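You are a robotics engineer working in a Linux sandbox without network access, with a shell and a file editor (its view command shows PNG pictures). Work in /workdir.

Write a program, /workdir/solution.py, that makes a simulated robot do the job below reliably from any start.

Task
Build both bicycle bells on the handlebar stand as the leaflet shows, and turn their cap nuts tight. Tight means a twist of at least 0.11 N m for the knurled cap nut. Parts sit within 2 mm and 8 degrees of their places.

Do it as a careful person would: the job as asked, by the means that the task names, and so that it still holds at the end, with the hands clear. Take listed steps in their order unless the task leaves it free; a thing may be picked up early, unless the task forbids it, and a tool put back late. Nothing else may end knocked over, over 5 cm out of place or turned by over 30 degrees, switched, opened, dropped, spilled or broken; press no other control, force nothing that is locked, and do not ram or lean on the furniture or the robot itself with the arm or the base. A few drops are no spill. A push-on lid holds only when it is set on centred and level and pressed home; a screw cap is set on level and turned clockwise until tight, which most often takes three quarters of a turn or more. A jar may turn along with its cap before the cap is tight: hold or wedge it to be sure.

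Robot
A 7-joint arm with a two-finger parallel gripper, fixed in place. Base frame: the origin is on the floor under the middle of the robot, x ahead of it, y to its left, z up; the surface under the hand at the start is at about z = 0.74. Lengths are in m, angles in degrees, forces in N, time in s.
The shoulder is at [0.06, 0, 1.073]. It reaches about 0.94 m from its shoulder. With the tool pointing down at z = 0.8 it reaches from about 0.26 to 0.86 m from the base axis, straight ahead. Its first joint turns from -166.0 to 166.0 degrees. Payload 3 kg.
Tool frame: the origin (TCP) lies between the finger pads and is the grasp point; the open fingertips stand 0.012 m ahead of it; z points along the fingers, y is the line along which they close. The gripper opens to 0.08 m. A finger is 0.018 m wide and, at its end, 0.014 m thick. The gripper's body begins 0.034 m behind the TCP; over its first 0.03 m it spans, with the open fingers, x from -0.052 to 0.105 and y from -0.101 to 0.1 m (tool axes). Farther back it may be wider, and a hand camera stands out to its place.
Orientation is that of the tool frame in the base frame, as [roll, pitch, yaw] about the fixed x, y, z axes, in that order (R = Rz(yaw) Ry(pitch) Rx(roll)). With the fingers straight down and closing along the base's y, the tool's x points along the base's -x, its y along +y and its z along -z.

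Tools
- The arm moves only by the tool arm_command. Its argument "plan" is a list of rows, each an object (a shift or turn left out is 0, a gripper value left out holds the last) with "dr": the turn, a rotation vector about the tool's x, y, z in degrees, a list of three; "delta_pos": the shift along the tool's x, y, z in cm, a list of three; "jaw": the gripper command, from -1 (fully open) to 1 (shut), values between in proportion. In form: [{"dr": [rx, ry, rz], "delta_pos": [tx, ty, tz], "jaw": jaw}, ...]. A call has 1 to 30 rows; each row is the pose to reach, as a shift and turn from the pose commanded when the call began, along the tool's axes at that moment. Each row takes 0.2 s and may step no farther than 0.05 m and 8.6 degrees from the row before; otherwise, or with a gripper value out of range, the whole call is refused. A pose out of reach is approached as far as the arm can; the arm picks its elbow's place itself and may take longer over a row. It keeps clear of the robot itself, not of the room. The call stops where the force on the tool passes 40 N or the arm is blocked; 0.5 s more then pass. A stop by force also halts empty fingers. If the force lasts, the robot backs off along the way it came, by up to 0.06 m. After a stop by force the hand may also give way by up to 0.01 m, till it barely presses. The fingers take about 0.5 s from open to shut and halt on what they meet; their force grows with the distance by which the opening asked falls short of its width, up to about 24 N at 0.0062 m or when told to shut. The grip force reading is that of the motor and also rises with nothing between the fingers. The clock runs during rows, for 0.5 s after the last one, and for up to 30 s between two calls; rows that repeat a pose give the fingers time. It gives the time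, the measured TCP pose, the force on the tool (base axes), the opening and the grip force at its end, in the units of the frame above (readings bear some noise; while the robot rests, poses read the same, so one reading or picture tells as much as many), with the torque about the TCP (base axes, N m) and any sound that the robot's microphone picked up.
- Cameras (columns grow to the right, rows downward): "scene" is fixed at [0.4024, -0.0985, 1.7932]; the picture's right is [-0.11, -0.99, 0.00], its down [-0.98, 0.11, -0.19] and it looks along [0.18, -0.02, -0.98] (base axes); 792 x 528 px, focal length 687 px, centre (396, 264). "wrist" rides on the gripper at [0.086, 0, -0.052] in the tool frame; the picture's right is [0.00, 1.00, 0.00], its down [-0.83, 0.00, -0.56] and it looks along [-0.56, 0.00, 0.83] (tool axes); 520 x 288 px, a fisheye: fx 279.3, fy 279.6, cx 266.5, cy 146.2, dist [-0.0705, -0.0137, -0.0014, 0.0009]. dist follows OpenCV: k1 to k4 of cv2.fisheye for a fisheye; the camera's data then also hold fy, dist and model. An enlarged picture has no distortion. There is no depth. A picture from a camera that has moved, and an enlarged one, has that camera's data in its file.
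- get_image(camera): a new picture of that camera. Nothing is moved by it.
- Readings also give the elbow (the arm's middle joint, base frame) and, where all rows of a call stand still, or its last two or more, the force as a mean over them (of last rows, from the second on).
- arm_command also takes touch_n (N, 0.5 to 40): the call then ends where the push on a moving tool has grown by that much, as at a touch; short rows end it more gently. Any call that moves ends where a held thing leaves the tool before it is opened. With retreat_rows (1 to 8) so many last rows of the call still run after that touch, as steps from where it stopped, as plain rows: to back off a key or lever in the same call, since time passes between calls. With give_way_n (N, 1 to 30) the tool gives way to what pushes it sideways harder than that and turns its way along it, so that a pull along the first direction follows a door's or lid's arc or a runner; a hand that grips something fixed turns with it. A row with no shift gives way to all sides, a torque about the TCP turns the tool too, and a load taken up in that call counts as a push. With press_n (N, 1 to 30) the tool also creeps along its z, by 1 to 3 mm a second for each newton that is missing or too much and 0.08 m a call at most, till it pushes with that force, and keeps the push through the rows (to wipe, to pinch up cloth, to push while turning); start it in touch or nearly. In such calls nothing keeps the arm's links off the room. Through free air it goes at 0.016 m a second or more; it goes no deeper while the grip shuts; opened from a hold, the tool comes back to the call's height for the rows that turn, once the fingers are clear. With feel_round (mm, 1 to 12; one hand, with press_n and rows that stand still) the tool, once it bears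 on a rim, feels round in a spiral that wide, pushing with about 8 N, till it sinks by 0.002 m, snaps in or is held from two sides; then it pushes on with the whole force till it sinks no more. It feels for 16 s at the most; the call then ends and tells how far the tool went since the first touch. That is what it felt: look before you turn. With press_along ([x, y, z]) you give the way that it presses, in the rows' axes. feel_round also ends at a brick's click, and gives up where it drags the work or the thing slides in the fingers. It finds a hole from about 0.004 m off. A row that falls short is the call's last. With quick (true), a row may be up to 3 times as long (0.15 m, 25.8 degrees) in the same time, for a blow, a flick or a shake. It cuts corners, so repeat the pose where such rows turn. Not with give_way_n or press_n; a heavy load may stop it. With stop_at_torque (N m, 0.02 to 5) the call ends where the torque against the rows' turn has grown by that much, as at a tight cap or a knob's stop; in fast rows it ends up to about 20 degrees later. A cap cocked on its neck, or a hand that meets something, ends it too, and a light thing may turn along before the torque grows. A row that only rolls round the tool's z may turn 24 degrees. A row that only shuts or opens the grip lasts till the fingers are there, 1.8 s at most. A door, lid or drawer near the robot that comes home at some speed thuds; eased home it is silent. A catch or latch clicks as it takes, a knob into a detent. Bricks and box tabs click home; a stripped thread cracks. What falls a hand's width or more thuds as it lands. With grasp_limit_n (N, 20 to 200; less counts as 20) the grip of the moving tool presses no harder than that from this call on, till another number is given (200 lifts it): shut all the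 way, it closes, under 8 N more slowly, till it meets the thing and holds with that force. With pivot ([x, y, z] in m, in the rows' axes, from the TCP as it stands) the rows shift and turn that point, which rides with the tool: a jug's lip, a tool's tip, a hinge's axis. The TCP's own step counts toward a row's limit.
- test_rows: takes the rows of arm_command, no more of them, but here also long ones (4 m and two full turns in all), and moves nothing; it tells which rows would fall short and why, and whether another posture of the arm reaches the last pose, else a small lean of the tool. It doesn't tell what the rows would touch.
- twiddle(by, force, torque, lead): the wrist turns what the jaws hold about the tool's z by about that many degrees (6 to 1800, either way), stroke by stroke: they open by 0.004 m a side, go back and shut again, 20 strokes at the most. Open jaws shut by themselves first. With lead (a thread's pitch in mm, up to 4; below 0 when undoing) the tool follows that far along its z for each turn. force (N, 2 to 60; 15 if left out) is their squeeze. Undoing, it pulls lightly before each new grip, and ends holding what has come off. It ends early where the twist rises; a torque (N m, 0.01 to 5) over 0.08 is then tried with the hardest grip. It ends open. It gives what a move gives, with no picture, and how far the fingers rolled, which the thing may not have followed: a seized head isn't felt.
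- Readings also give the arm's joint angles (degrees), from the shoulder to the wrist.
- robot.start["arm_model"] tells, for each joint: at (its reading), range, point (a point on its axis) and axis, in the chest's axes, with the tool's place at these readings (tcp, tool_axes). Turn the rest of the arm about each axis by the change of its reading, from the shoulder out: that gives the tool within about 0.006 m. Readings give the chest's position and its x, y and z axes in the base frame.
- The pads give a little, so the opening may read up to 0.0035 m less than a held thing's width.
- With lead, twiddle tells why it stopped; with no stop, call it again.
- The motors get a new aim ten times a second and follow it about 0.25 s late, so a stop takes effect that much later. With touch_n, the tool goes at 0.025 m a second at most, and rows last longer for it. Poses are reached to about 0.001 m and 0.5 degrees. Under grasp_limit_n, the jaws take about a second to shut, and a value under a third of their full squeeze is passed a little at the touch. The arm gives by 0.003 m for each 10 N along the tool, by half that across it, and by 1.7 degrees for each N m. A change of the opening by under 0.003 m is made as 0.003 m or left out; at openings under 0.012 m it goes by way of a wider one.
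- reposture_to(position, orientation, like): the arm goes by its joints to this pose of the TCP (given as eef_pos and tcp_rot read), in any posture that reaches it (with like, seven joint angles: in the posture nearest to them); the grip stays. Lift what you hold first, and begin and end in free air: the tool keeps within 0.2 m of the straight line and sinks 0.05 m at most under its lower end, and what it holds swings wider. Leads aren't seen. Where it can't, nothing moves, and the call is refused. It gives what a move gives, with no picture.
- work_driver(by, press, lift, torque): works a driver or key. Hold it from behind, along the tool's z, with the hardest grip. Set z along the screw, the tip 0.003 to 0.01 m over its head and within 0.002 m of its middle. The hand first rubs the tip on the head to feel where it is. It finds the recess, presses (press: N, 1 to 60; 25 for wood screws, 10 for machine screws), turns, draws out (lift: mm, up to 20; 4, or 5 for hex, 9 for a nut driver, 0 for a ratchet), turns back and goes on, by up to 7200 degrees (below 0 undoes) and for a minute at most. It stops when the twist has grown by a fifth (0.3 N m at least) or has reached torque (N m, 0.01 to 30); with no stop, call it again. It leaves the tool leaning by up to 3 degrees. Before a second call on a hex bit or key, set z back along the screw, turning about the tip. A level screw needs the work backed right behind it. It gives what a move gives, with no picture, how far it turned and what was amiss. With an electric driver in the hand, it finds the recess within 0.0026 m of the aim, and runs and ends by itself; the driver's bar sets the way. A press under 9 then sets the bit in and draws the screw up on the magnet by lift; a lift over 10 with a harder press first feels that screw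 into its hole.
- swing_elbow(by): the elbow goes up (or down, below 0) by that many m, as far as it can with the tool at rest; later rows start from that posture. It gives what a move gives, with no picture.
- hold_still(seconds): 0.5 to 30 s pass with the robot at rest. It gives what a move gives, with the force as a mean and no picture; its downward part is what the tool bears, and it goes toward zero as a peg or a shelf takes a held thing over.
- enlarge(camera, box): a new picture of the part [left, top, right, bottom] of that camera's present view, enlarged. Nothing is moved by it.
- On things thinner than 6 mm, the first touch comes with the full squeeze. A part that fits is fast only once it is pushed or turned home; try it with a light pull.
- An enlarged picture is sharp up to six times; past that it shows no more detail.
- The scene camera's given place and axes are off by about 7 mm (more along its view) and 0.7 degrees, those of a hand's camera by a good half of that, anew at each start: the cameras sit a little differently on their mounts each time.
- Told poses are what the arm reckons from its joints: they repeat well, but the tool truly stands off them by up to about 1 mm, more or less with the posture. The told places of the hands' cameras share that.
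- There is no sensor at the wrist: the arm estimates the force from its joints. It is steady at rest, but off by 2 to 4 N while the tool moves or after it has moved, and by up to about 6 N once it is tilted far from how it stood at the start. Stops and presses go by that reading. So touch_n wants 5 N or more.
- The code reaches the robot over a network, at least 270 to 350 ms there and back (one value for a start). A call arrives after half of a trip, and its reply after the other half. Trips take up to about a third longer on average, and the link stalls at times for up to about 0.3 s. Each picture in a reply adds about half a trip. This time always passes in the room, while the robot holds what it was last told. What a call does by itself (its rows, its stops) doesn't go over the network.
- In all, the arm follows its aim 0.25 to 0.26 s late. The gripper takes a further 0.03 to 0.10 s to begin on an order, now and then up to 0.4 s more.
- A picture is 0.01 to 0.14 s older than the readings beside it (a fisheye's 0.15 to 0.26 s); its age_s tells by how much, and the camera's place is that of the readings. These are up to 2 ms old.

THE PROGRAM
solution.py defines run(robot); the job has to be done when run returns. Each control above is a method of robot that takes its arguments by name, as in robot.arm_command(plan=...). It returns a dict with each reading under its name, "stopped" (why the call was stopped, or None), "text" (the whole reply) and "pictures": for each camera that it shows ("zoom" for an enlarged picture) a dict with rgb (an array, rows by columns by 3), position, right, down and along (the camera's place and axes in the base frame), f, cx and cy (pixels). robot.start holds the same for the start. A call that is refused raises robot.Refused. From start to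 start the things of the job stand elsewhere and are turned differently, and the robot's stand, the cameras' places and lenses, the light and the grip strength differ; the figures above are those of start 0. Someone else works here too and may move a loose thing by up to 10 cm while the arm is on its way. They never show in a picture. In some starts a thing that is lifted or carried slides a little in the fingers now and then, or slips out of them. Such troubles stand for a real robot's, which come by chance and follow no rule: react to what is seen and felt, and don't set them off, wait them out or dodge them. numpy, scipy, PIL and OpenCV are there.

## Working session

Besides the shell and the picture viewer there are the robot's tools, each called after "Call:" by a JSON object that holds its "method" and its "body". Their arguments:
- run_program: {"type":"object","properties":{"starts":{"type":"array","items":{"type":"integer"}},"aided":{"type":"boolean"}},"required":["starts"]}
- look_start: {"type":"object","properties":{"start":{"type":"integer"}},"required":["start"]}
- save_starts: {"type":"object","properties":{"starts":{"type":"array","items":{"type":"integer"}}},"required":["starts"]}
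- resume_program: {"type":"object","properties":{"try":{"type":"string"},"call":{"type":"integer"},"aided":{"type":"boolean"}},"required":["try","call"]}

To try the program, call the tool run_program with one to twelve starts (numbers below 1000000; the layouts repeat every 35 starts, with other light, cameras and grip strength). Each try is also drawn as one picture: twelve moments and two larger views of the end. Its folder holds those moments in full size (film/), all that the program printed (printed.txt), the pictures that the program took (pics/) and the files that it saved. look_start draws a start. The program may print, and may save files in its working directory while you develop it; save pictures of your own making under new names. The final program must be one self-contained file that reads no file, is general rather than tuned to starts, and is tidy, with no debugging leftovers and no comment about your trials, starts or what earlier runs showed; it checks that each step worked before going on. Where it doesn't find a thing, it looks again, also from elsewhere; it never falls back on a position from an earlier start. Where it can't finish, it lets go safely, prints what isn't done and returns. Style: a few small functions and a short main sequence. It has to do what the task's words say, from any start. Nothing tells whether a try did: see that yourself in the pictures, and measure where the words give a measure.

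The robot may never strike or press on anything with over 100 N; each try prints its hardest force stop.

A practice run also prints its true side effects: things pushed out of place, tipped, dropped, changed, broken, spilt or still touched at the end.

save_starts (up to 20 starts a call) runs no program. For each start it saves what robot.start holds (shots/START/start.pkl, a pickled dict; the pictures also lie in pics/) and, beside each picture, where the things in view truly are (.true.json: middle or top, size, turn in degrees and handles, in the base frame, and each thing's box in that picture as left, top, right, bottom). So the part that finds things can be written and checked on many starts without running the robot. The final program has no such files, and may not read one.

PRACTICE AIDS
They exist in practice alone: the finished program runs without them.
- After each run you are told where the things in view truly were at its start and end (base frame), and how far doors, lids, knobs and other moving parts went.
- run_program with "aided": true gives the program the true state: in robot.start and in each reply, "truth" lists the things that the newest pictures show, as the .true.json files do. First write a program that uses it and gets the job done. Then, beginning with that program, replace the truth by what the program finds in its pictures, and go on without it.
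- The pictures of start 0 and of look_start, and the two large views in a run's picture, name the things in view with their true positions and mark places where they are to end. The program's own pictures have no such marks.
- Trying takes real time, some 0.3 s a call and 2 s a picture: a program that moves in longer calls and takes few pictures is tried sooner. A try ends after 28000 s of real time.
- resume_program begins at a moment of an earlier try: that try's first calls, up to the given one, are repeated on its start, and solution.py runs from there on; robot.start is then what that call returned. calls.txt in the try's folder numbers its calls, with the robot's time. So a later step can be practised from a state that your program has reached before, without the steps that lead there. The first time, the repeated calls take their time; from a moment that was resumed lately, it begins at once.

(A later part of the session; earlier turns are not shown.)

```bash
cd /workdir && cat solution.py | sed -n 1,800p
```

```text
"""Builds two bicycle bells on the handlebar stand.

The hand camera finds every part by fitting a model of it to pictures. A part that lies on its side or upside
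down is first turned over on a free patch of the table; then it is set on its pin and looked at again.
Poses are 4 x 4 matrices in metres; the models are written in millimetres.
"""
import collections
import copy
import itertools

import cv2
import numpy as np
from scipy import ndimage
from scipy.spatial import ConvexHull
from scipy.spatial.transform import Rotation

MM = 0.001
X, Y, Z = np.eye(3)
inv, norm = np.linalg.inv, np.linalg.norm


# ---------------------------------------------------------------- poses

def pose(position=(0, 0, 0), rotation=np.eye(3)):
    matrix = np.eye(4)
    matrix[:3, :3], matrix[:3, 3] = rotation, position
    return matrix


def shift(x=0.0, y=0.0, z=0.0):
    return pose((x, y, z))


def raised(matrix, by):
    return shift(z=by) @ matrix


def turn(axis, degrees):
    return pose(rotation=cv2.Rodrigues(np.radians(degrees) * np.asarray(axis, float))[0])


def nudge(step):
    """The pose of three shifts and a rotation vector."""
    return pose(step[:3], cv2.Rodrigues(np.array(step[3:6], float))[0])


def rotvec(matrix):
    return Rotation.from_matrix(matrix[:3, :3]).as_rotvec()


def moved(matrix, points):
    return np.asarray(points) @ matrix[:3, :3].T + matrix[:3, 3]


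def angle(a, b):
    return np.degrees(np.arctan2(norm(np.cross(a, b)), np.dot(a, b)))


def swing(a, b):
    """The least turn that takes direction a to direction b."""
    axis = np.cross(a, b)
    return turn(axis / norm(axis) if norm(axis) > 1e-9 else X, angle(a, b))


def tilt(matrix):
    return angle(matrix[:3, 2], Z)


def grid(*axes):
    return np.array(list(itertools.product(*axes)), float)


def bearing(vector):
    return np.degrees(np.arctan2(vector[1], vector[0]))


# ---------------------------------------------------------------- models

# The paints of models and pictures. Polished steel is a MIRROR: it shows the table, or a GLINT where it reflects upward.
TABLE, PALE, DARK, BLUE, RED, YELLOW, MIRROR, GLINT, WOOD, ORANGE, UNSEEN = range(11)


class Solid:
    """A convex body: its corners, its faces as planes, its paint and points along its sharp edges."""

    def __init__(self, corners, paint, creases=(), spacing=0.7):
        self.corners, self.paint, self.spacing, self.sunk = np.array(corners, float) * MM, paint, spacing * MM, 0.0
        hull = ConvexHull(self.corners)
        self.planes, self.triangles, self.normals = np.unique(hull.equations.round(6), axis=0), hull.simplices, hull.equations[:, :3]
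        self.creases = np.concatenate([np.zeros((0, 6))] + [along(np.array(line) * MM, self.spacing) for line in creases])


def along(line, spacing):
    """Evenly spaced points of a polyline, each followed by the line's direction there."""
    steps = np.diff(line, axis=0)
    lengths = norm(steps, axis=1) + 1e-12
    ends = np.cumsum(lengths)
    at = np.arange(spacing / 2, ends[-1], spacing)
    index = np.searchsorted(ends, at)
    direction = steps[index] / lengths[index, None]
    return np.hstack([line[index + 1] - direction * (ends[index] - at)[:, None], direction])


def ring(radius, z, at=(0, 0)):
    turns = np.linspace(0, 2 * np.pi, 49 if radius > 9 else 25)
    return np.c_[at[0] + radius * np.cos(turns), at[1] + radius * np.sin(turns), z + 0 * turns]


def turned(profile, paint, at=(0, 0), sharp=True, spacing=0.7):
    """A round body from its (radius, height) profile."""
    rings = [ring(radius, z, at) for radius, z in profile]
    return Solid(np.concatenate(rings), paint, rings if sharp else (), spacing)


def hole(radius, z, chamfer=0.6):
    """The mouth of a hole in the face at height z; the edge of the bore is sunk into the part."""
    sunk = chamfer if z > 1 else -chamfer
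    mouth = Solid(np.vstack([ring(radius + chamfer, z + side) for side in (-0.02, 0.02)]), DARK, [ring(radius, z - sunk)], 0.5)
    mouth.sunk = sunk * MM
    return mouth


def slab(outline, low, high, paint, spacing=0.7):
    rings = [[(x, y, z) for x, y in outline + outline[:1]] for z in (low, high)]
    return Solid(rings[0] + rings[1], paint, rings + [list(pair) for pair in zip(*rings)][1:], spacing)


def block(xs, ys, zs, paint, radius=0.0, spacing=0.7):
    """A box with rounded edges."""
    ball = np.array([v for v in itertools.product((-1, 0, 1), repeat=3) if any(v)], float)
    ball *= radius / norm(ball, axis=1)[:, None]
    inner = np.array(list(itertools.product(*[(low + radius, high - radius) for low, high in (xs, ys, zs)])))
    return Solid((inner[:, None] + ball).reshape(-1, 3), paint, spacing=spacing)


def hidden(points, eye, solids):
    """Which points have one of the solids between them and the eye."""
    result = np.zeros(len(points), bool)
    for solid in solids:
        normals, offsets = solid.planes[:, :3], solid.planes[:, 3] + 0.08 * MM
        at_point, at_eye = points @ normals.T + offsets, normals @ eye + offsets
        open_to = np.flatnonzero(~((at_point > 0) & (at_eye > 0)).any(axis=1))
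        at_point = at_point[open_to]
        crossing = at_point / (at_point - at_eye + 1e-15)
        enters = np.where(at_point > 0, crossing, 0).max(axis=1, initial=0)
        result[open_to] |= enters < np.where(at_eye > 0, crossing, 1).min(axis=1, initial=1)
    return result


def visible_edges(solids, to_camera, blockers=()):
    """Points and directions of the outlines and creases that a camera sees; blockers are (solids, their pose)."""
    found = []
    for solid in solids:
        seen = moved(to_camera, solid.corners)
        rim = cv2.convexHull(np.float32(1000 * seen[:, :2] / seen[:, 2:]), returnPoints=False)[:, 0]
        rim = along(solid.corners[np.r_[rim, rim[0]]], solid.spacing)
        found += [np.c_[rim, rim[:, :3]], np.c_[solid.creases, solid.creases[:, :3] + solid.sunk * Z]]
    found, eye = np.concatenate(found), inv(to_camera)[:3, 3]
    for others, where in [*blockers, (solids, np.eye(4))]:
        found = found[~hidden(moved(inv(where), found[:, 6:]), moved(inv(where), eye), others)]
    return found[:, :3], found[:, 3:6]


# Where the pads may take a part: the middle between them, their distance, half the extent of what they touch, the
# turns about the part's axis, and the lowest height for the fingertips on its seat (None if it isn't seated so).
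Grip = collections.namedtuple("Grip", "centre width half_x half_z yaws floor")


def round_grip(height, width, half_z, floor):
    return [Grip((0, 0, height), width, 0.5, half_z, range(0, 360, 6), floor)]


class Kind:
    """A kind of part. Its z axis runs up through its hole, as it sits in the finished bell.

    paints gives the area in square millimetres that each paint shows from above; turns tells in how many ways
    the part fits its seat, 0 for a round one.
    """

    def __init__(self, name, solids, paints, grips, turns=0):
        self.name, self.solids, self.paints, self.grips, self.turns = name, solids, paints, grips, turns
        self.corners = np.concatenate([solid.corners for solid in solids])
        self.surface = np.concatenate([self.corners] + [solid.creases[::3, :3] for solid in solids])
        self.middle = (self.corners.min(axis=0) + self.corners.max(axis=0)) / 2
        self.size = np.ptp(self.corners, axis=0).max()


def toothed(radius, low, high, teeth, paint):
    """A gear wheel: a disc with the outlines of its teeth as creases."""
    turns = (np.arange(teeth)[:, None] + (-0.33, -0.12, 0.12, 0.33)) * 2 * np.pi / teeth
    radii, rims = radius + np.array([0, 1, 1, 0]), [ring(radius, low), ring(radius, high)]
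    tops = np.stack([radii * np.cos(turns), radii * np.sin(turns), high - 0.4 + 0 * turns], axis=2)
    return Solid(np.vstack(rims), paint, [*tops, *(tops - (high - low - 0.8) * Z)], 0.5)


def rectangle(x0, x1, half_width):
    return [(x0, -half_width), (x1, -half_width), (x1, half_width), (x0, half_width)]


def dome(name, paint):
    profile = [(29.2, 0), (29.25, 6), (28.6, 11), (26.4, 15), (22, 18), (17, 20), (11, 21.3), (3.5, 21.7)]
    shell = Solid(np.vstack([ring(*step) for step in profile]), paint, [ring(27.8, 0)], 1.2)
    from_inside = hole(2.7, 20.6, 0.25)
    from_inside.sunk = -21 * MM
    return Kind(name, [shell, hole(2.7, 21.7, 0.25), from_inside], {paint: 2700}, round_grip(5, 58, 3, -2))


LEVER = Kind("thumb lever", [
    block((-34.15, -22.05), (-7.05, 7.05), (0, 15.9), PALE, 1.8), slab(rectangle(-23, -3, 3.5), 0, 2.8, PALE),
    slab([(3, -2.25), (21.3, -4.85), (21.3, 4.85), (3, 2.25)], 0, 2.8, PALE),
    turned([(5, 0), (5, 6.7)], PALE), hole(2.22, 6.7), hole(2.22, 0)], {PALE: 480},
    [Grip((-28.1, 0, 8), 14, 4, 4, (0, 180), 0), Grip((-6.4, 0, 2), 55.4, 3.5, 2, (90, 270), None)], turns=1)
GEAR = Kind("gear", [toothed(10, 4.1, 8.05, 26, BLUE), turned([(3.4, 0), (3.4, 4.1)], BLUE), hole(2.23, 8.05), hole(2.23, 0)],
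            {BLUE: 380}, round_grip(6, 20.3, 1.8, 3.2))
STRIKER = Kind("striker", [
    slab(rectangle(-21, 21, 5.95), 4.9, 6.9, MIRROR), turned([(4.3, 0), (4.3, 5)], MIRROR),
    turned([(6.55, 4.9), (6.55, 8.3)], MIRROR), hole(2.75, 8.3), hole(2.75, 0),
    *[turned([(r, 6.9), (r, top)], paint, (x, 0)) for x in (-17, 17) for r, top, paint in ((5.15, 8.45, YELLOW), (1.95, 9.3, MIRROR))]],
    {PALE: 350, YELLOW: 130},
    [*[Grip((x, 0, 5.9), 12, 7.5, 1, (0, 180), 2.7) for x in (-13, 13)], Grip((0, 0, 6.8), 44, 2, 1.6, (90, 270), None)], turns=2)
SPACER = Kind("spacer", [turned([(5.65, 0), (6.03, 0.4), (6.03, 7.7), (5.65, 8.1)], DARK, sharp=False), hole(2.76, 8.1), hole(2.76, 0)],
              {DARK: 140}, round_grip(4.05, 12, 3, 0.7))
DOMES = [dome("red dome", RED), dome("brass dome", YELLOW)]
NUT = Kind("cap nut", [turned([(7.72, 0), (7.72, 8.45), (6.05, 11.45), (0.1, 13)], MIRROR), hole(2.6, 0)],
           {PALE: 130, DARK: 70}, round_grip(5.5, 15.2, 3, 1.5))

# The stand's x axis runs along its bar; the levers point to -y. A bell's origin is the middle of its plate.
BELLS = [shift(x * MM, 0, 67.4 * MM) for x in (-55.05, 55.05)]
LEVER_SEAT = shift(0, -17.08 * MM) @ turn(Z, 56.7)
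GEAR_SEAT = shift(14.66 * MM, 5.27 * MM)


def bell_base():
    def at(seat, x=0, y=0):
        return tuple(moved(seat, (x * MM, y * MM, 0))[:2] / MM)
    return [turned([(26.03, -2.9), (26.03, 0)], DARK, spacing=1),
            slab([at(LEVER_SEAT, *corner) for corner in rectangle(-20.8, -6, 7.9)], -2.9, 0, DARK),
            turned([(4, 0), (4, 3.8)], PALE), turned([(2.5, 0), (2.5, 33.6), (1.3, 35.6)], MIRROR),
            *[turned([(2, 0), (2, top - 0.8), (1.4, top)], MIRROR, at(seat)) for seat, top in ((LEVER_SEAT, 9.2), (GEAR_SEAT, 8.7))],
            *[turned([(1.5, 0), (1.5, 3.5)], DARK, at(LEVER_SEAT, -16, y)) for y in (-6.5, 6.5)]]


def placed(solids, where):
    """Copies of the solids at another pose."""
    copies = [copy.copy(solid) for solid in solids]
    for solid in copies:
        solid.corners, solid.planes, solid.normals = moved(where, solid.corners), solid.planes @ inv(where), solid.normals @ where[:3, :3].T
        solid.creases = np.hstack([moved(where, solid.creases[:, :3]), solid.creases[:, 3:] @ where[:3, :3].T])
    return copies


STAND = [block((-110, 110), (-45, 45), (0, 15.5), BLUE, 2, spacing=3),
         *[block((x - 6, x + 6), (-15, 15), (10, 66), BLUE, 2, spacing=3) for x in (-99.2, 99.2)],
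         *placed([turned([(11, -115), (11, 115)], MIRROR, spacing=30)], shift(z=50 * MM) @ turn(Y, 90))]
BELL_BASES = [placed(bell_base(), bell) for bell in BELLS]


def fingers(opening):
    """Both fingers in the tool's axes: the pad, the steel behind it and the shank."""
    def piece(paint, side, *sections):
        corners = [(x, side * (opening / MM / 2 + y), z) for half, z, *ys in sections for y in ys for x in (-half, half)]
        return Solid(corners, paint)
    return [piece(paint, side, *sections) for side in (-1, 1) for paint, *sections in (
        (DARK, (9.07, 10.85, 0.2, 9.46), (9.07, -4.5, 0.2, 9.5)), (PALE, (9.07, 10.85, 9.46, 14.25), (9.07, -4.5, 9.5, 14.5)),
        (PALE, (9.07, -4.5, 8.3, 15.5), (10.5, -25, 15, 29)))]


# ---------------------------------------------------------------- fitting models to pictures

def pixels(shot, points):
    """Where points, given in the camera's axes, fall in its picture."""
    return shot.focal * points[..., :2] / np.maximum(points[..., 2:], 1e-3) + shot.centre


def edge_profiles(shot, to_camera, points, directions, reach):
    """For model edge points: pixels, normals and the picture's relative contrast along each normal."""
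    at = pixels(shot, moved(to_camera, points))
    tangent = pixels(shot, moved(to_camera, points + directions * 0.1 * MM)) - at
    tangent /= norm(tangent, axis=1)[:, None] + 1e-12
    normal = tangent @ [[0, 1], [-1, 0]]
    steps = np.arange(-reach - 1, reach + 2)[None, :, None]
    lines = [np.float32(at[:, None] + steps * normal[:, None] + side * tangent[:, None]) for side in (-2, 0, 2)]
    colour = sum(cv2.remap(shot.smooth, line, None, cv2.INTER_LINEAR, borderMode=cv2.BORDER_REPLICATE) for line in lines) / 3
    brightness = ndimage.uniform_filter1d(colour.mean(axis=2), 9, axis=1)[:, 1:-1]
    contrast = norm(colour[:, 2:] - colour[:, :-2], axis=2)
    contrast[((at < 3) | (at > np.array(shot.smooth.shape[1::-1]) - 4)).any(axis=1)] = 0
    return at, normal, contrast, contrast / (brightness + 30)


def match_edges(shot, solids, to_camera, blockers, reach):
    """Pairs the model's edge points with the picture's edges up to reach (m) away: points, pixels, normals, weights."""
    points, directions = visible_edges(solids, to_camera, blockers)
    if not len(points):
        return points, np.zeros((0, 2)), np.zeros((0, 2)), np.zeros(0)
    reach = int(max(3, reach * shot.focal / max(moved(to_camera, points)[:, 2].mean(), 0.02)))
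    at, normal, contrast, relative = edge_profiles(shot, to_camera, points, directions, reach)
    clarity = (relative ** 2 / (relative ** 2 + 0.12 ** 2))[:, 1:-1]
    peaks = (contrast[:, 1:-1] > contrast[:, :-2]) & (contrast[:, 1:-1] >= contrast[:, 2:])
    best = (peaks * clarity * np.exp(-(np.arange(1 - reach, reach) / reach) ** 2)).argmax(axis=1)
    rows = np.arange(len(at))
    before, top, after = (contrast[rows, best + k] for k in range(3))
    offset = best + 1 - reach + np.clip(0.5 * (before - after) / np.minimum(before - 2 * top + after, -1e-6), -1, 1)
    return points, at + offset[:, None] * normal, normal, (peaks * clarity)[rows, best]


def fit(scenes, place, spread, reaches):
    """Adjusts parameters until the models' edges lie on the pictures' edges.

    scenes holds (shot, solids, blockers); place(parameters) gives each scene's model-to-camera pose; spread is how
    far from zero each parameter is expected. Returns the parameters and the share of edges that the pictures show.
    """
    x, spread = np.zeros(len(spread)), np.array(spread, float)
    for reach in reaches:
        pairs = [match_edges(shot, solids, to_camera, blockers, reach * MM)
< truncated lines 315-531 >
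... where in ranked if tilt(where) < 1)], slice(0 if kind.turns == 1 else 2, 3)
    for where in ranked:
        if len(distinct) < 12 and all(norm((where - other)[:3, axes]) > 0.45 for other in distinct):
            distinct.append(where)
    best = best_of(distinct)
    for lean in (14, 8):
        best = best_of([tipped(kind, best.where, lean * axis) for axis in (X, -X, Y, -Y)], best)
    where, share = best_fit(refine(kind, shots, trial, (1, 0.7, 0.5, 0.4, 0.3), blockers=blockers) for trial in tooth_turns(kind, best.where))
    return best._replace(where=tipped(kind, where, 180 * X) if kind is SPACER and tilt(where) > 90 else where, share=share)


def held_pose(kind, shot, held, blockers=()):
    """Where a held part is now, in the tool's axes, and the share of its edges seen; it may have slid or turned.

    One picture tells distance poorly, so within a millimetre or so the part is taken to have slid straight down.
    """
    middle, results = shift(*moved(held, kind.middle)), []
    for x, z, pitch in ((0, 0, 0), (2.5, 2.5, 0), (-2.5, -2.5, 0), (3, -2, 0), (-3, 2, 0), (0, 5, 0), (0, 0, 14), (0, 0, -14)):
        start = shot.tool @ shift(x * MM, 0, z * MM) @ middle @ turn(Y, pitch) @ inv(middle) @ held
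        where, share = refine(kind, [shot], start, (2.5, 2, 1.5, 1, 0.7, 0.5), (3, 2, 6), blockers)
        results.append((where, share - 0.04 * any((x, z, pitch))))
    where, share = refine(kind, [shot], best_fit(results)[0], (0.7, 0.5, 0.4, 0.3), (2, 1.5, 5), blockers)
    slid, sight = (moved(where, kind.middle) - origin[:3, 3] for origin in (shot.tool @ middle, shot.camera))
    sight /= norm(sight)
    farther = np.clip(slid[:2] @ sight[:2] / (sight[:2] @ sight[:2] + 0.05), -1.5 * MM, 1.5 * MM)
    return inv(shot.tool) @ shift(*-farther * sight) @ where, share


# ---------------------------------------------------------------- the arm

FULLY_OPEN = 0.08
DOWN = turn(Y, 180)


def spins(axis, point, radians):
    """Poses of turns about one line, one for each angle."""
    cross = np.cross(np.eye(3), axis)
    result = np.tile(np.eye(4), (len(radians), 1, 1))
    result[:, :3, :3] += np.sin(radians)[:, None, None] * cross + (1 - np.cos(radians))[:, None, None] * (cross @ cross)
    result[:, :3, 3] = point - result[:, :3, :3] @ point
    return result


class Joints:
    """The arm's joints. The elbow is kept on top, because the tool's small errors change with the posture."""

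    def __init__(self, start):
        model, chest = start["arm_model"], pose(start["chest position"], np.array(start["chest axes"]).T)
        self.zero, self.limits, self.points = np.array(model["at"]), np.array(model["range"]), moved(chest, model["point"])
        self.axes = np.array(model["axis"]) @ chest[:3, :3].T
        self.axes /= norm(self.axes, axis=1)[:, None]
        self.tool, self.shoulder = chest @ pose(model["tcp"], np.array(model["tool_axes"]).T), self.points[0]
        self.limits[[3, 5], 0] = 28, 6

    def chain(self, angles):
        """For rows of joint angles: the tool's poses and each joint's axis and point."""
        so_far, axes, points = np.tile(np.eye(4), (len(angles), 1, 1)), [], []
        for axis, point, change in zip(self.axes, self.points, np.radians(angles - self.zero).T):
            axes.append(so_far[:, :3, :3] @ axis)
            points.append(so_far[:, :3, :3] @ point + so_far[:, :3, 3])
            so_far = so_far @ spins(axis, point, change)
        return so_far @ self.tool, np.stack(axes, axis=1), np.stack(points, axis=1)

    def descend(self, tools, swivel, wrist):
        """Joint angles that reach the poses with the third joint at swivel, and their room to the limits in degrees."""
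        angles, free = np.tile([0.0, 30, swivel, 100, wrist, 50, 0], (len(tools), 1)), [0, 1, 3, 4, 5]
        angles[:, 0] = bearing((tools[:, :3, 3] - 0.15 * tools[:, :3, 2] - self.shoulder).T) - 0.6 * swivel
        for _ in range(12):
            now, axes, points = self.chain(angles)
            miss = np.hstack([tools[:, :3, 3] - now[:, :3, 3], 0.2 * (tools[:, :3, 2] - now[:, :3, 2])])
            slopes = np.dstack([np.cross(axes, now[:, None, :3, 3] - points), 0.2 * np.cross(axes, now[:, None, :3, 2])])[:, free]
            step = np.linalg.solve(slopes @ slopes.transpose(0, 2, 1) + 2e-5 * np.eye(5), slopes @ miss[..., None])[..., 0]
            angles[:, free] += np.degrees(step * 0.5 / np.maximum(abs(step).max(axis=1, keepdims=True), 0.5))
        roll = np.degrees(np.arctan2(*[(now[:, :3, k] * tools[:, :3, 0]).sum(axis=1) for k in (1, 0)]))
        middle = self.limits[6].mean()
        angles[:, 6] = (roll - middle + 180) % 360 - 180 + middle
        room = np.minimum(angles - self.limits[:, 0], self.limits[:, 1] - angles).min(axis=1)
        return angles, np.where(norm(miss, axis=1) < 0.5 * MM, room, -99)

    def solve(self, tools):
        """Joint angles for tool poses and how awkward each posture is: 0 for an easy one, infinite if out of reach."""
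        tools = np.reshape(tools, (-1, 4, 4))
        best, strain = np.zeros((len(tools), 7)), np.full(len(tools), np.inf)
        for swivel, wrist in ((0, 0), (25, -90), (-25, 90), (50, -100), (-50, 100)):
            todo = np.flatnonzero(strain > abs(swivel) / 40)
            angles, room = self.descend(tools[todo], swivel, wrist)
            cost = np.where(room > 0, abs(swivel) / 40 + np.maximum(0, 1 - room / 10) ** 2 * 2, np.inf)
            better = cost < strain[todo]
            best[todo[better]], strain[todo[better]] = angles[better], cost[better]
        return best, strain

    def facing(self, azimuth, radius, height, lean=0.0):
        """A tool pose at a distance from the shoulder's axis; the fingers point down and lean outward by so many degrees."""
        return shift(*self.shoulder[:2]) @ turn(Z, azimuth) @ shift(radius, 0, height) @ turn(Y, -lean) @ DOWN


class Arm:
    """Moves the tool and keeps the newest readings."""

    def __init__(self, robot):
        self.robot, self.joints, self.jaw = robot, Joints(robot.start), -1.0
        self.note(robot.start)

    def note(self, reply):
        self.tool = pose(reply["eef_pos"], Rotation.from_euler("xyz", reply["tcp_rot"], degrees=True).as_matrix())
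        self.angles, self.opening, self.reply = np.array(reply["joint angles"]), reply["grip_width"], reply
        return not reply["stopped"]

    def rows(self, ways, **options):
        plan = [{"delta_pos": list(100 * way[:3]), "dr": list(np.degrees(way[3:])), "jaw": self.jaw} for way in ways]
        return self.note(self.robot.arm_command(plan=plan, **options))

    def move(self, target, speed=0.15, **options):
        """A straight move; tells whether it ran without a stop."""
        while True:
            step = inv(self.tool) @ target
            way = np.r_[step[:3, 3], rotvec(step)]
            count = int(max(norm(way[:3]) / (0.2 * speed), np.degrees(norm(way[3:])) / 8)) + 1
            if count < 30:
                return self.rows([way * min(k / count, 1) for k in range(1, count + 2)], **options)
            if not self.rows([way * k / max(count, 31) for k in range(1, 31)], **options):
                return False
            if norm((inv(self.tool) @ target)[:3, 3]) > norm(way[:3]) - MM and norm(way[3:]) < 1:
                return False

    def travel(self, target, angles=None, splits=2):
        """A move by the joints through free air; one that is too wide for the robot is made in halves."""
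        angles = self.joints.solve(target)[0][0] if angles is None else angles
        orientation = Rotation.from_matrix(target[:3, :3]).as_euler("xyz", degrees=True)
        try:
            return self.note(self.robot.reposture_to(position=list(target[:3, 3]), orientation=list(orientation), like=list(angles)))
        except self.robot.Refused as refusal:
            halfway = (self.angles + angles) / 2
            return (splits > 0 and self.travel(self.joints.chain(halfway[None])[0][0], halfway, splits - 1)
                    and self.travel(target, angles, splits - 1))

    def set_jaws(self, opening):
        self.jaw = float(np.clip(1 - 2 * opening / FULLY_OPEN, -1, 1))
        self.rows([np.zeros(6)] * 2)


# ---------------------------------------------------------------- the hand camera

def camera_pose(picture):
    left, _, right = np.linalg.svd(np.array([picture[axis] for axis in ("right", "down", "along")]).T)
    return pose(picture["position"], left @ right)


class Shot:
    """An enlarged picture with its paints and the poses of camera and tool."""

    def __init__(self, picture, eye):
        self.smooth = cv2.GaussianBlur(np.float32(picture["rgb"]), (0, 0), 0.8)
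        self.focal, self.centre = picture["f"], np.array([picture["cx"], picture["cy"]]) - 0.5
        self.told, self.fingers = camera_pose(picture), fingers(eye.arm.opening)
        self.locate(eye)
        colour = table_colour(self.smooth)
        eye.table = eye.table if colour is None else colour
        self.labels = paint_labels(self.smooth, eye.table)
        self.labels[self.silhouette(self.fingers, self.tool, MM)] = UNSEEN

    def locate(self, eye):
        self.tool = self.told @ inv(eye.told_mount)
        self.camera = self.tool @ eye.mount

    def silhouette(self, solids, where, margin=0.0):
        mask, to_camera = np.zeros(self.labels.shape, np.uint8), inv(self.camera) @ where
        for solid in solids:
            if moved(to_camera, solid.corners)[:, 2].max() > 0.01:
                cv2.fillConvexPoly(mask, cv2.convexHull(corner_pixels(self, solid, to_camera)), 1, shift=4)
        reach = int(min(margin * self.focal / max(norm(to_camera[:3, 3]), 0.05), 20)) + 1
        return grow(mask, reach) > 0

    def shows(self, point):
        at = np.int32(pixels(self, moved(inv(self.camera), point)))
        return 0 <= at.min() and at.max() < len(self.labels) and self.labels[at[1], at[0]] != UNSEEN

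    def struck_out(self, mask):
        shot = copy.copy(self)
        shot.labels = np.where(mask | self.silhouette(self.fingers, self.tool, 2.5 * MM), UNSEEN, self.labels).astype(np.uint8)
        return shot

    def without(self, solids, where):
        """The shot with all that lies within the solids' outlines struck out."""
        return self.struck_out(self.silhouette(solids, where, 2 * MM))

    def beside(self, solids, where):
        """The shot with the solids' own paints struck out, so that what lies on them remains."""
        to_camera = inv(self.camera) @ where
        ahead = [solid for solid in solids if moved(to_camera, solid.corners)[:, 2].min() > 0.01]
        drawing = painted(self, ahead, to_camera, 1, (0, 0), len(self.labels))
        own = [(grow(np.uint8(drawing == paint), 6) > 0) & ((self.labels == paint) | (paint >= MIRROR)) for paint in range(PALE, GLINT + 1)]
        return self.struck_out(np.any(own, axis=0))


class Eye:
    """The hand camera: where it is told to sit on the tool, and where it is found to sit."""

    def __init__(self, arm):
        self.arm, self.lens, self.table = arm, arm.robot.start["pictures"]["wrist"], np.array([-0.245, -0.12, 4.4])
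        self.told_mount = self.mount = inv(arm.tool) @ camera_pose(self.lens)
        self.mounts = []

    def take(self, point=None, span=1.0):
        """A picture that spans so many metres around a point, or the widest one."""
        lens, (rows, columns) = self.lens, self.lens["rgb"].shape[:2]
        seen = Z if point is None else moved(inv(self.arm.tool @ self.mount), point)
        at = cv2.fisheye.distortPoints((seen[:2] / max(seen[2], 0.01))[None, None], np.array(
            [[lens["f"], 0, lens["cx"]], [0, lens["fy"], lens["cy"]], [0, 0, 1.0]]), np.array(lens["dist"], float))[0, 0]
        half = np.clip(lens["f"] * np.arctan(span / 2 / norm(seen)), columns / 12, rows / 2)
        x, y = np.clip(at, (half, half / 2), (columns - half, rows - half / 2))
        box = [float(edge) for edge in (x - half, y - half / 2, x + half, y + half / 2)]
        shot = Shot(self.arm.robot.enlarge(camera="wrist", box=box)["pictures"]["zoom"], self)
        self.mounts.append(inv(self.arm.tool) @ shot.told)
        self.arm.tool = shot.tool
        return shot

    def average_told_mount(self):
        steps = [inv(self.told_mount) @ mount for mount in self.mounts]
        self.told_mount = self.told_mount @ nudge(np.median([np.r_[step[:3, 3], rotvec(step)] for step in steps], axis=0))


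def mount_by_fingers(shots, told):
    """The camera's rough mount, from pictures of the fingers."""
    def fitted(start):
        x, share = fit([(shot, shot.fingers, ()) for shot in shots], lambda x: [inv(start @ shift(*x))] * len(shots),
                       [3 * MM, 3 * MM, 6 * MM], (3, 2.5, 2, 1.5, 1, 1))
        return start @ shift(*x), share
    return best_fit(fitted(told @ shift(*offset)) for offset in grid(range(-9, 10, 3), range(-9, 10, 3), (-8, 0, 8)) * MM)[0]


def stand_finding(model, shot, where):
    """Fits the upright stand to a wide picture. Returns its pose, and how well its paints agree."""
    def moved_by(x):
        return where @ nudge([*x[:3], 0, 0, x[3]])

    x, _ = fit([(shot, model.solids, ())], lambda x: [inv(shot.camera) @ moved_by(x)], [0.01, 0.01, 0.002, 0.1], (12, 8, 6, 4, 3))
    cut_off = abs(pixels(shot, moved(inv(shot.camera) @ moved_by(x), model.corners)) - shot.centre).max() > len(shot.labels) / 2
    return moved_by(x), paint_agreement(model, shot, moved_by(x)) - 0.3 * cut_off


def mount_by_stand(bells, shots, finger_shots, mount, stand):
    """Fits mount and stand together to pictures of one bell each. Returns both poses, and the share of edges seen."""
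    scenes = [(shot, STAND + bells[0].solids + bells[1].solids, [(shot.fingers, inv(stand) @ shot.tool)]) for shot in shots]
    hands = [(shot, shot.fingers, ()) for shot in finger_shots]

    def place(x):
        return [inv(shot.tool @ mount @ nudge(x[:6])) @ stand @ nudge(x[6:]) for shot in shots] + [inv(mount @ nudge(x[:6]))] * len(hands)

    rough, fine = [0.01] * 6 + [10, 10, 3, 0.1, 0.1, 30], [2, 2, 2, 7, 7, 7, 3, 3, 3, 1, 1, 10]
    for spread, reaches in ((rough, (8, 6, 4, 3, 2)), (fine, (3, 2, 1.5, 1)), (fine, (1.5, 1, 0.7, 0.5))):
        x, _ = fit(scenes + hands, place, np.array(spread) / 1000, reaches)
        mount, stand = mount @ nudge(x[:6]), stand @ nudge(x[6:])
    own = [(shot, bells[int((inv(stand) @ shot.tool)[0, 3] > 0)].solids, blockers) for shot, _, blockers in scenes]
    return (mount, stand), fit(own, place, [1e-5] * 12, [0.5])[1]


# ---------------------------------------------------------------- what stands on the table

BOARD, STAND_FOOT = 10 * MM, 15.5 * MM


def grow(image, reach):
    return cv2.dilate(image, cv2.getStructuringElement(cv2.MORPH_ELLIPSE, (2 * reach + 1,) * 2))


def large_patches(mask, cells):
    _, patches, sizes, _ = cv2.connectedComponentsWithStats(cv2.morphologyEx(np.uint8(mask), cv2.MORPH_OPEN, np.ones((9, 9))))
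    return (sizes[:, cv2.CC_STAT_AREA] > cells)[patches] & (patches > 0)
```

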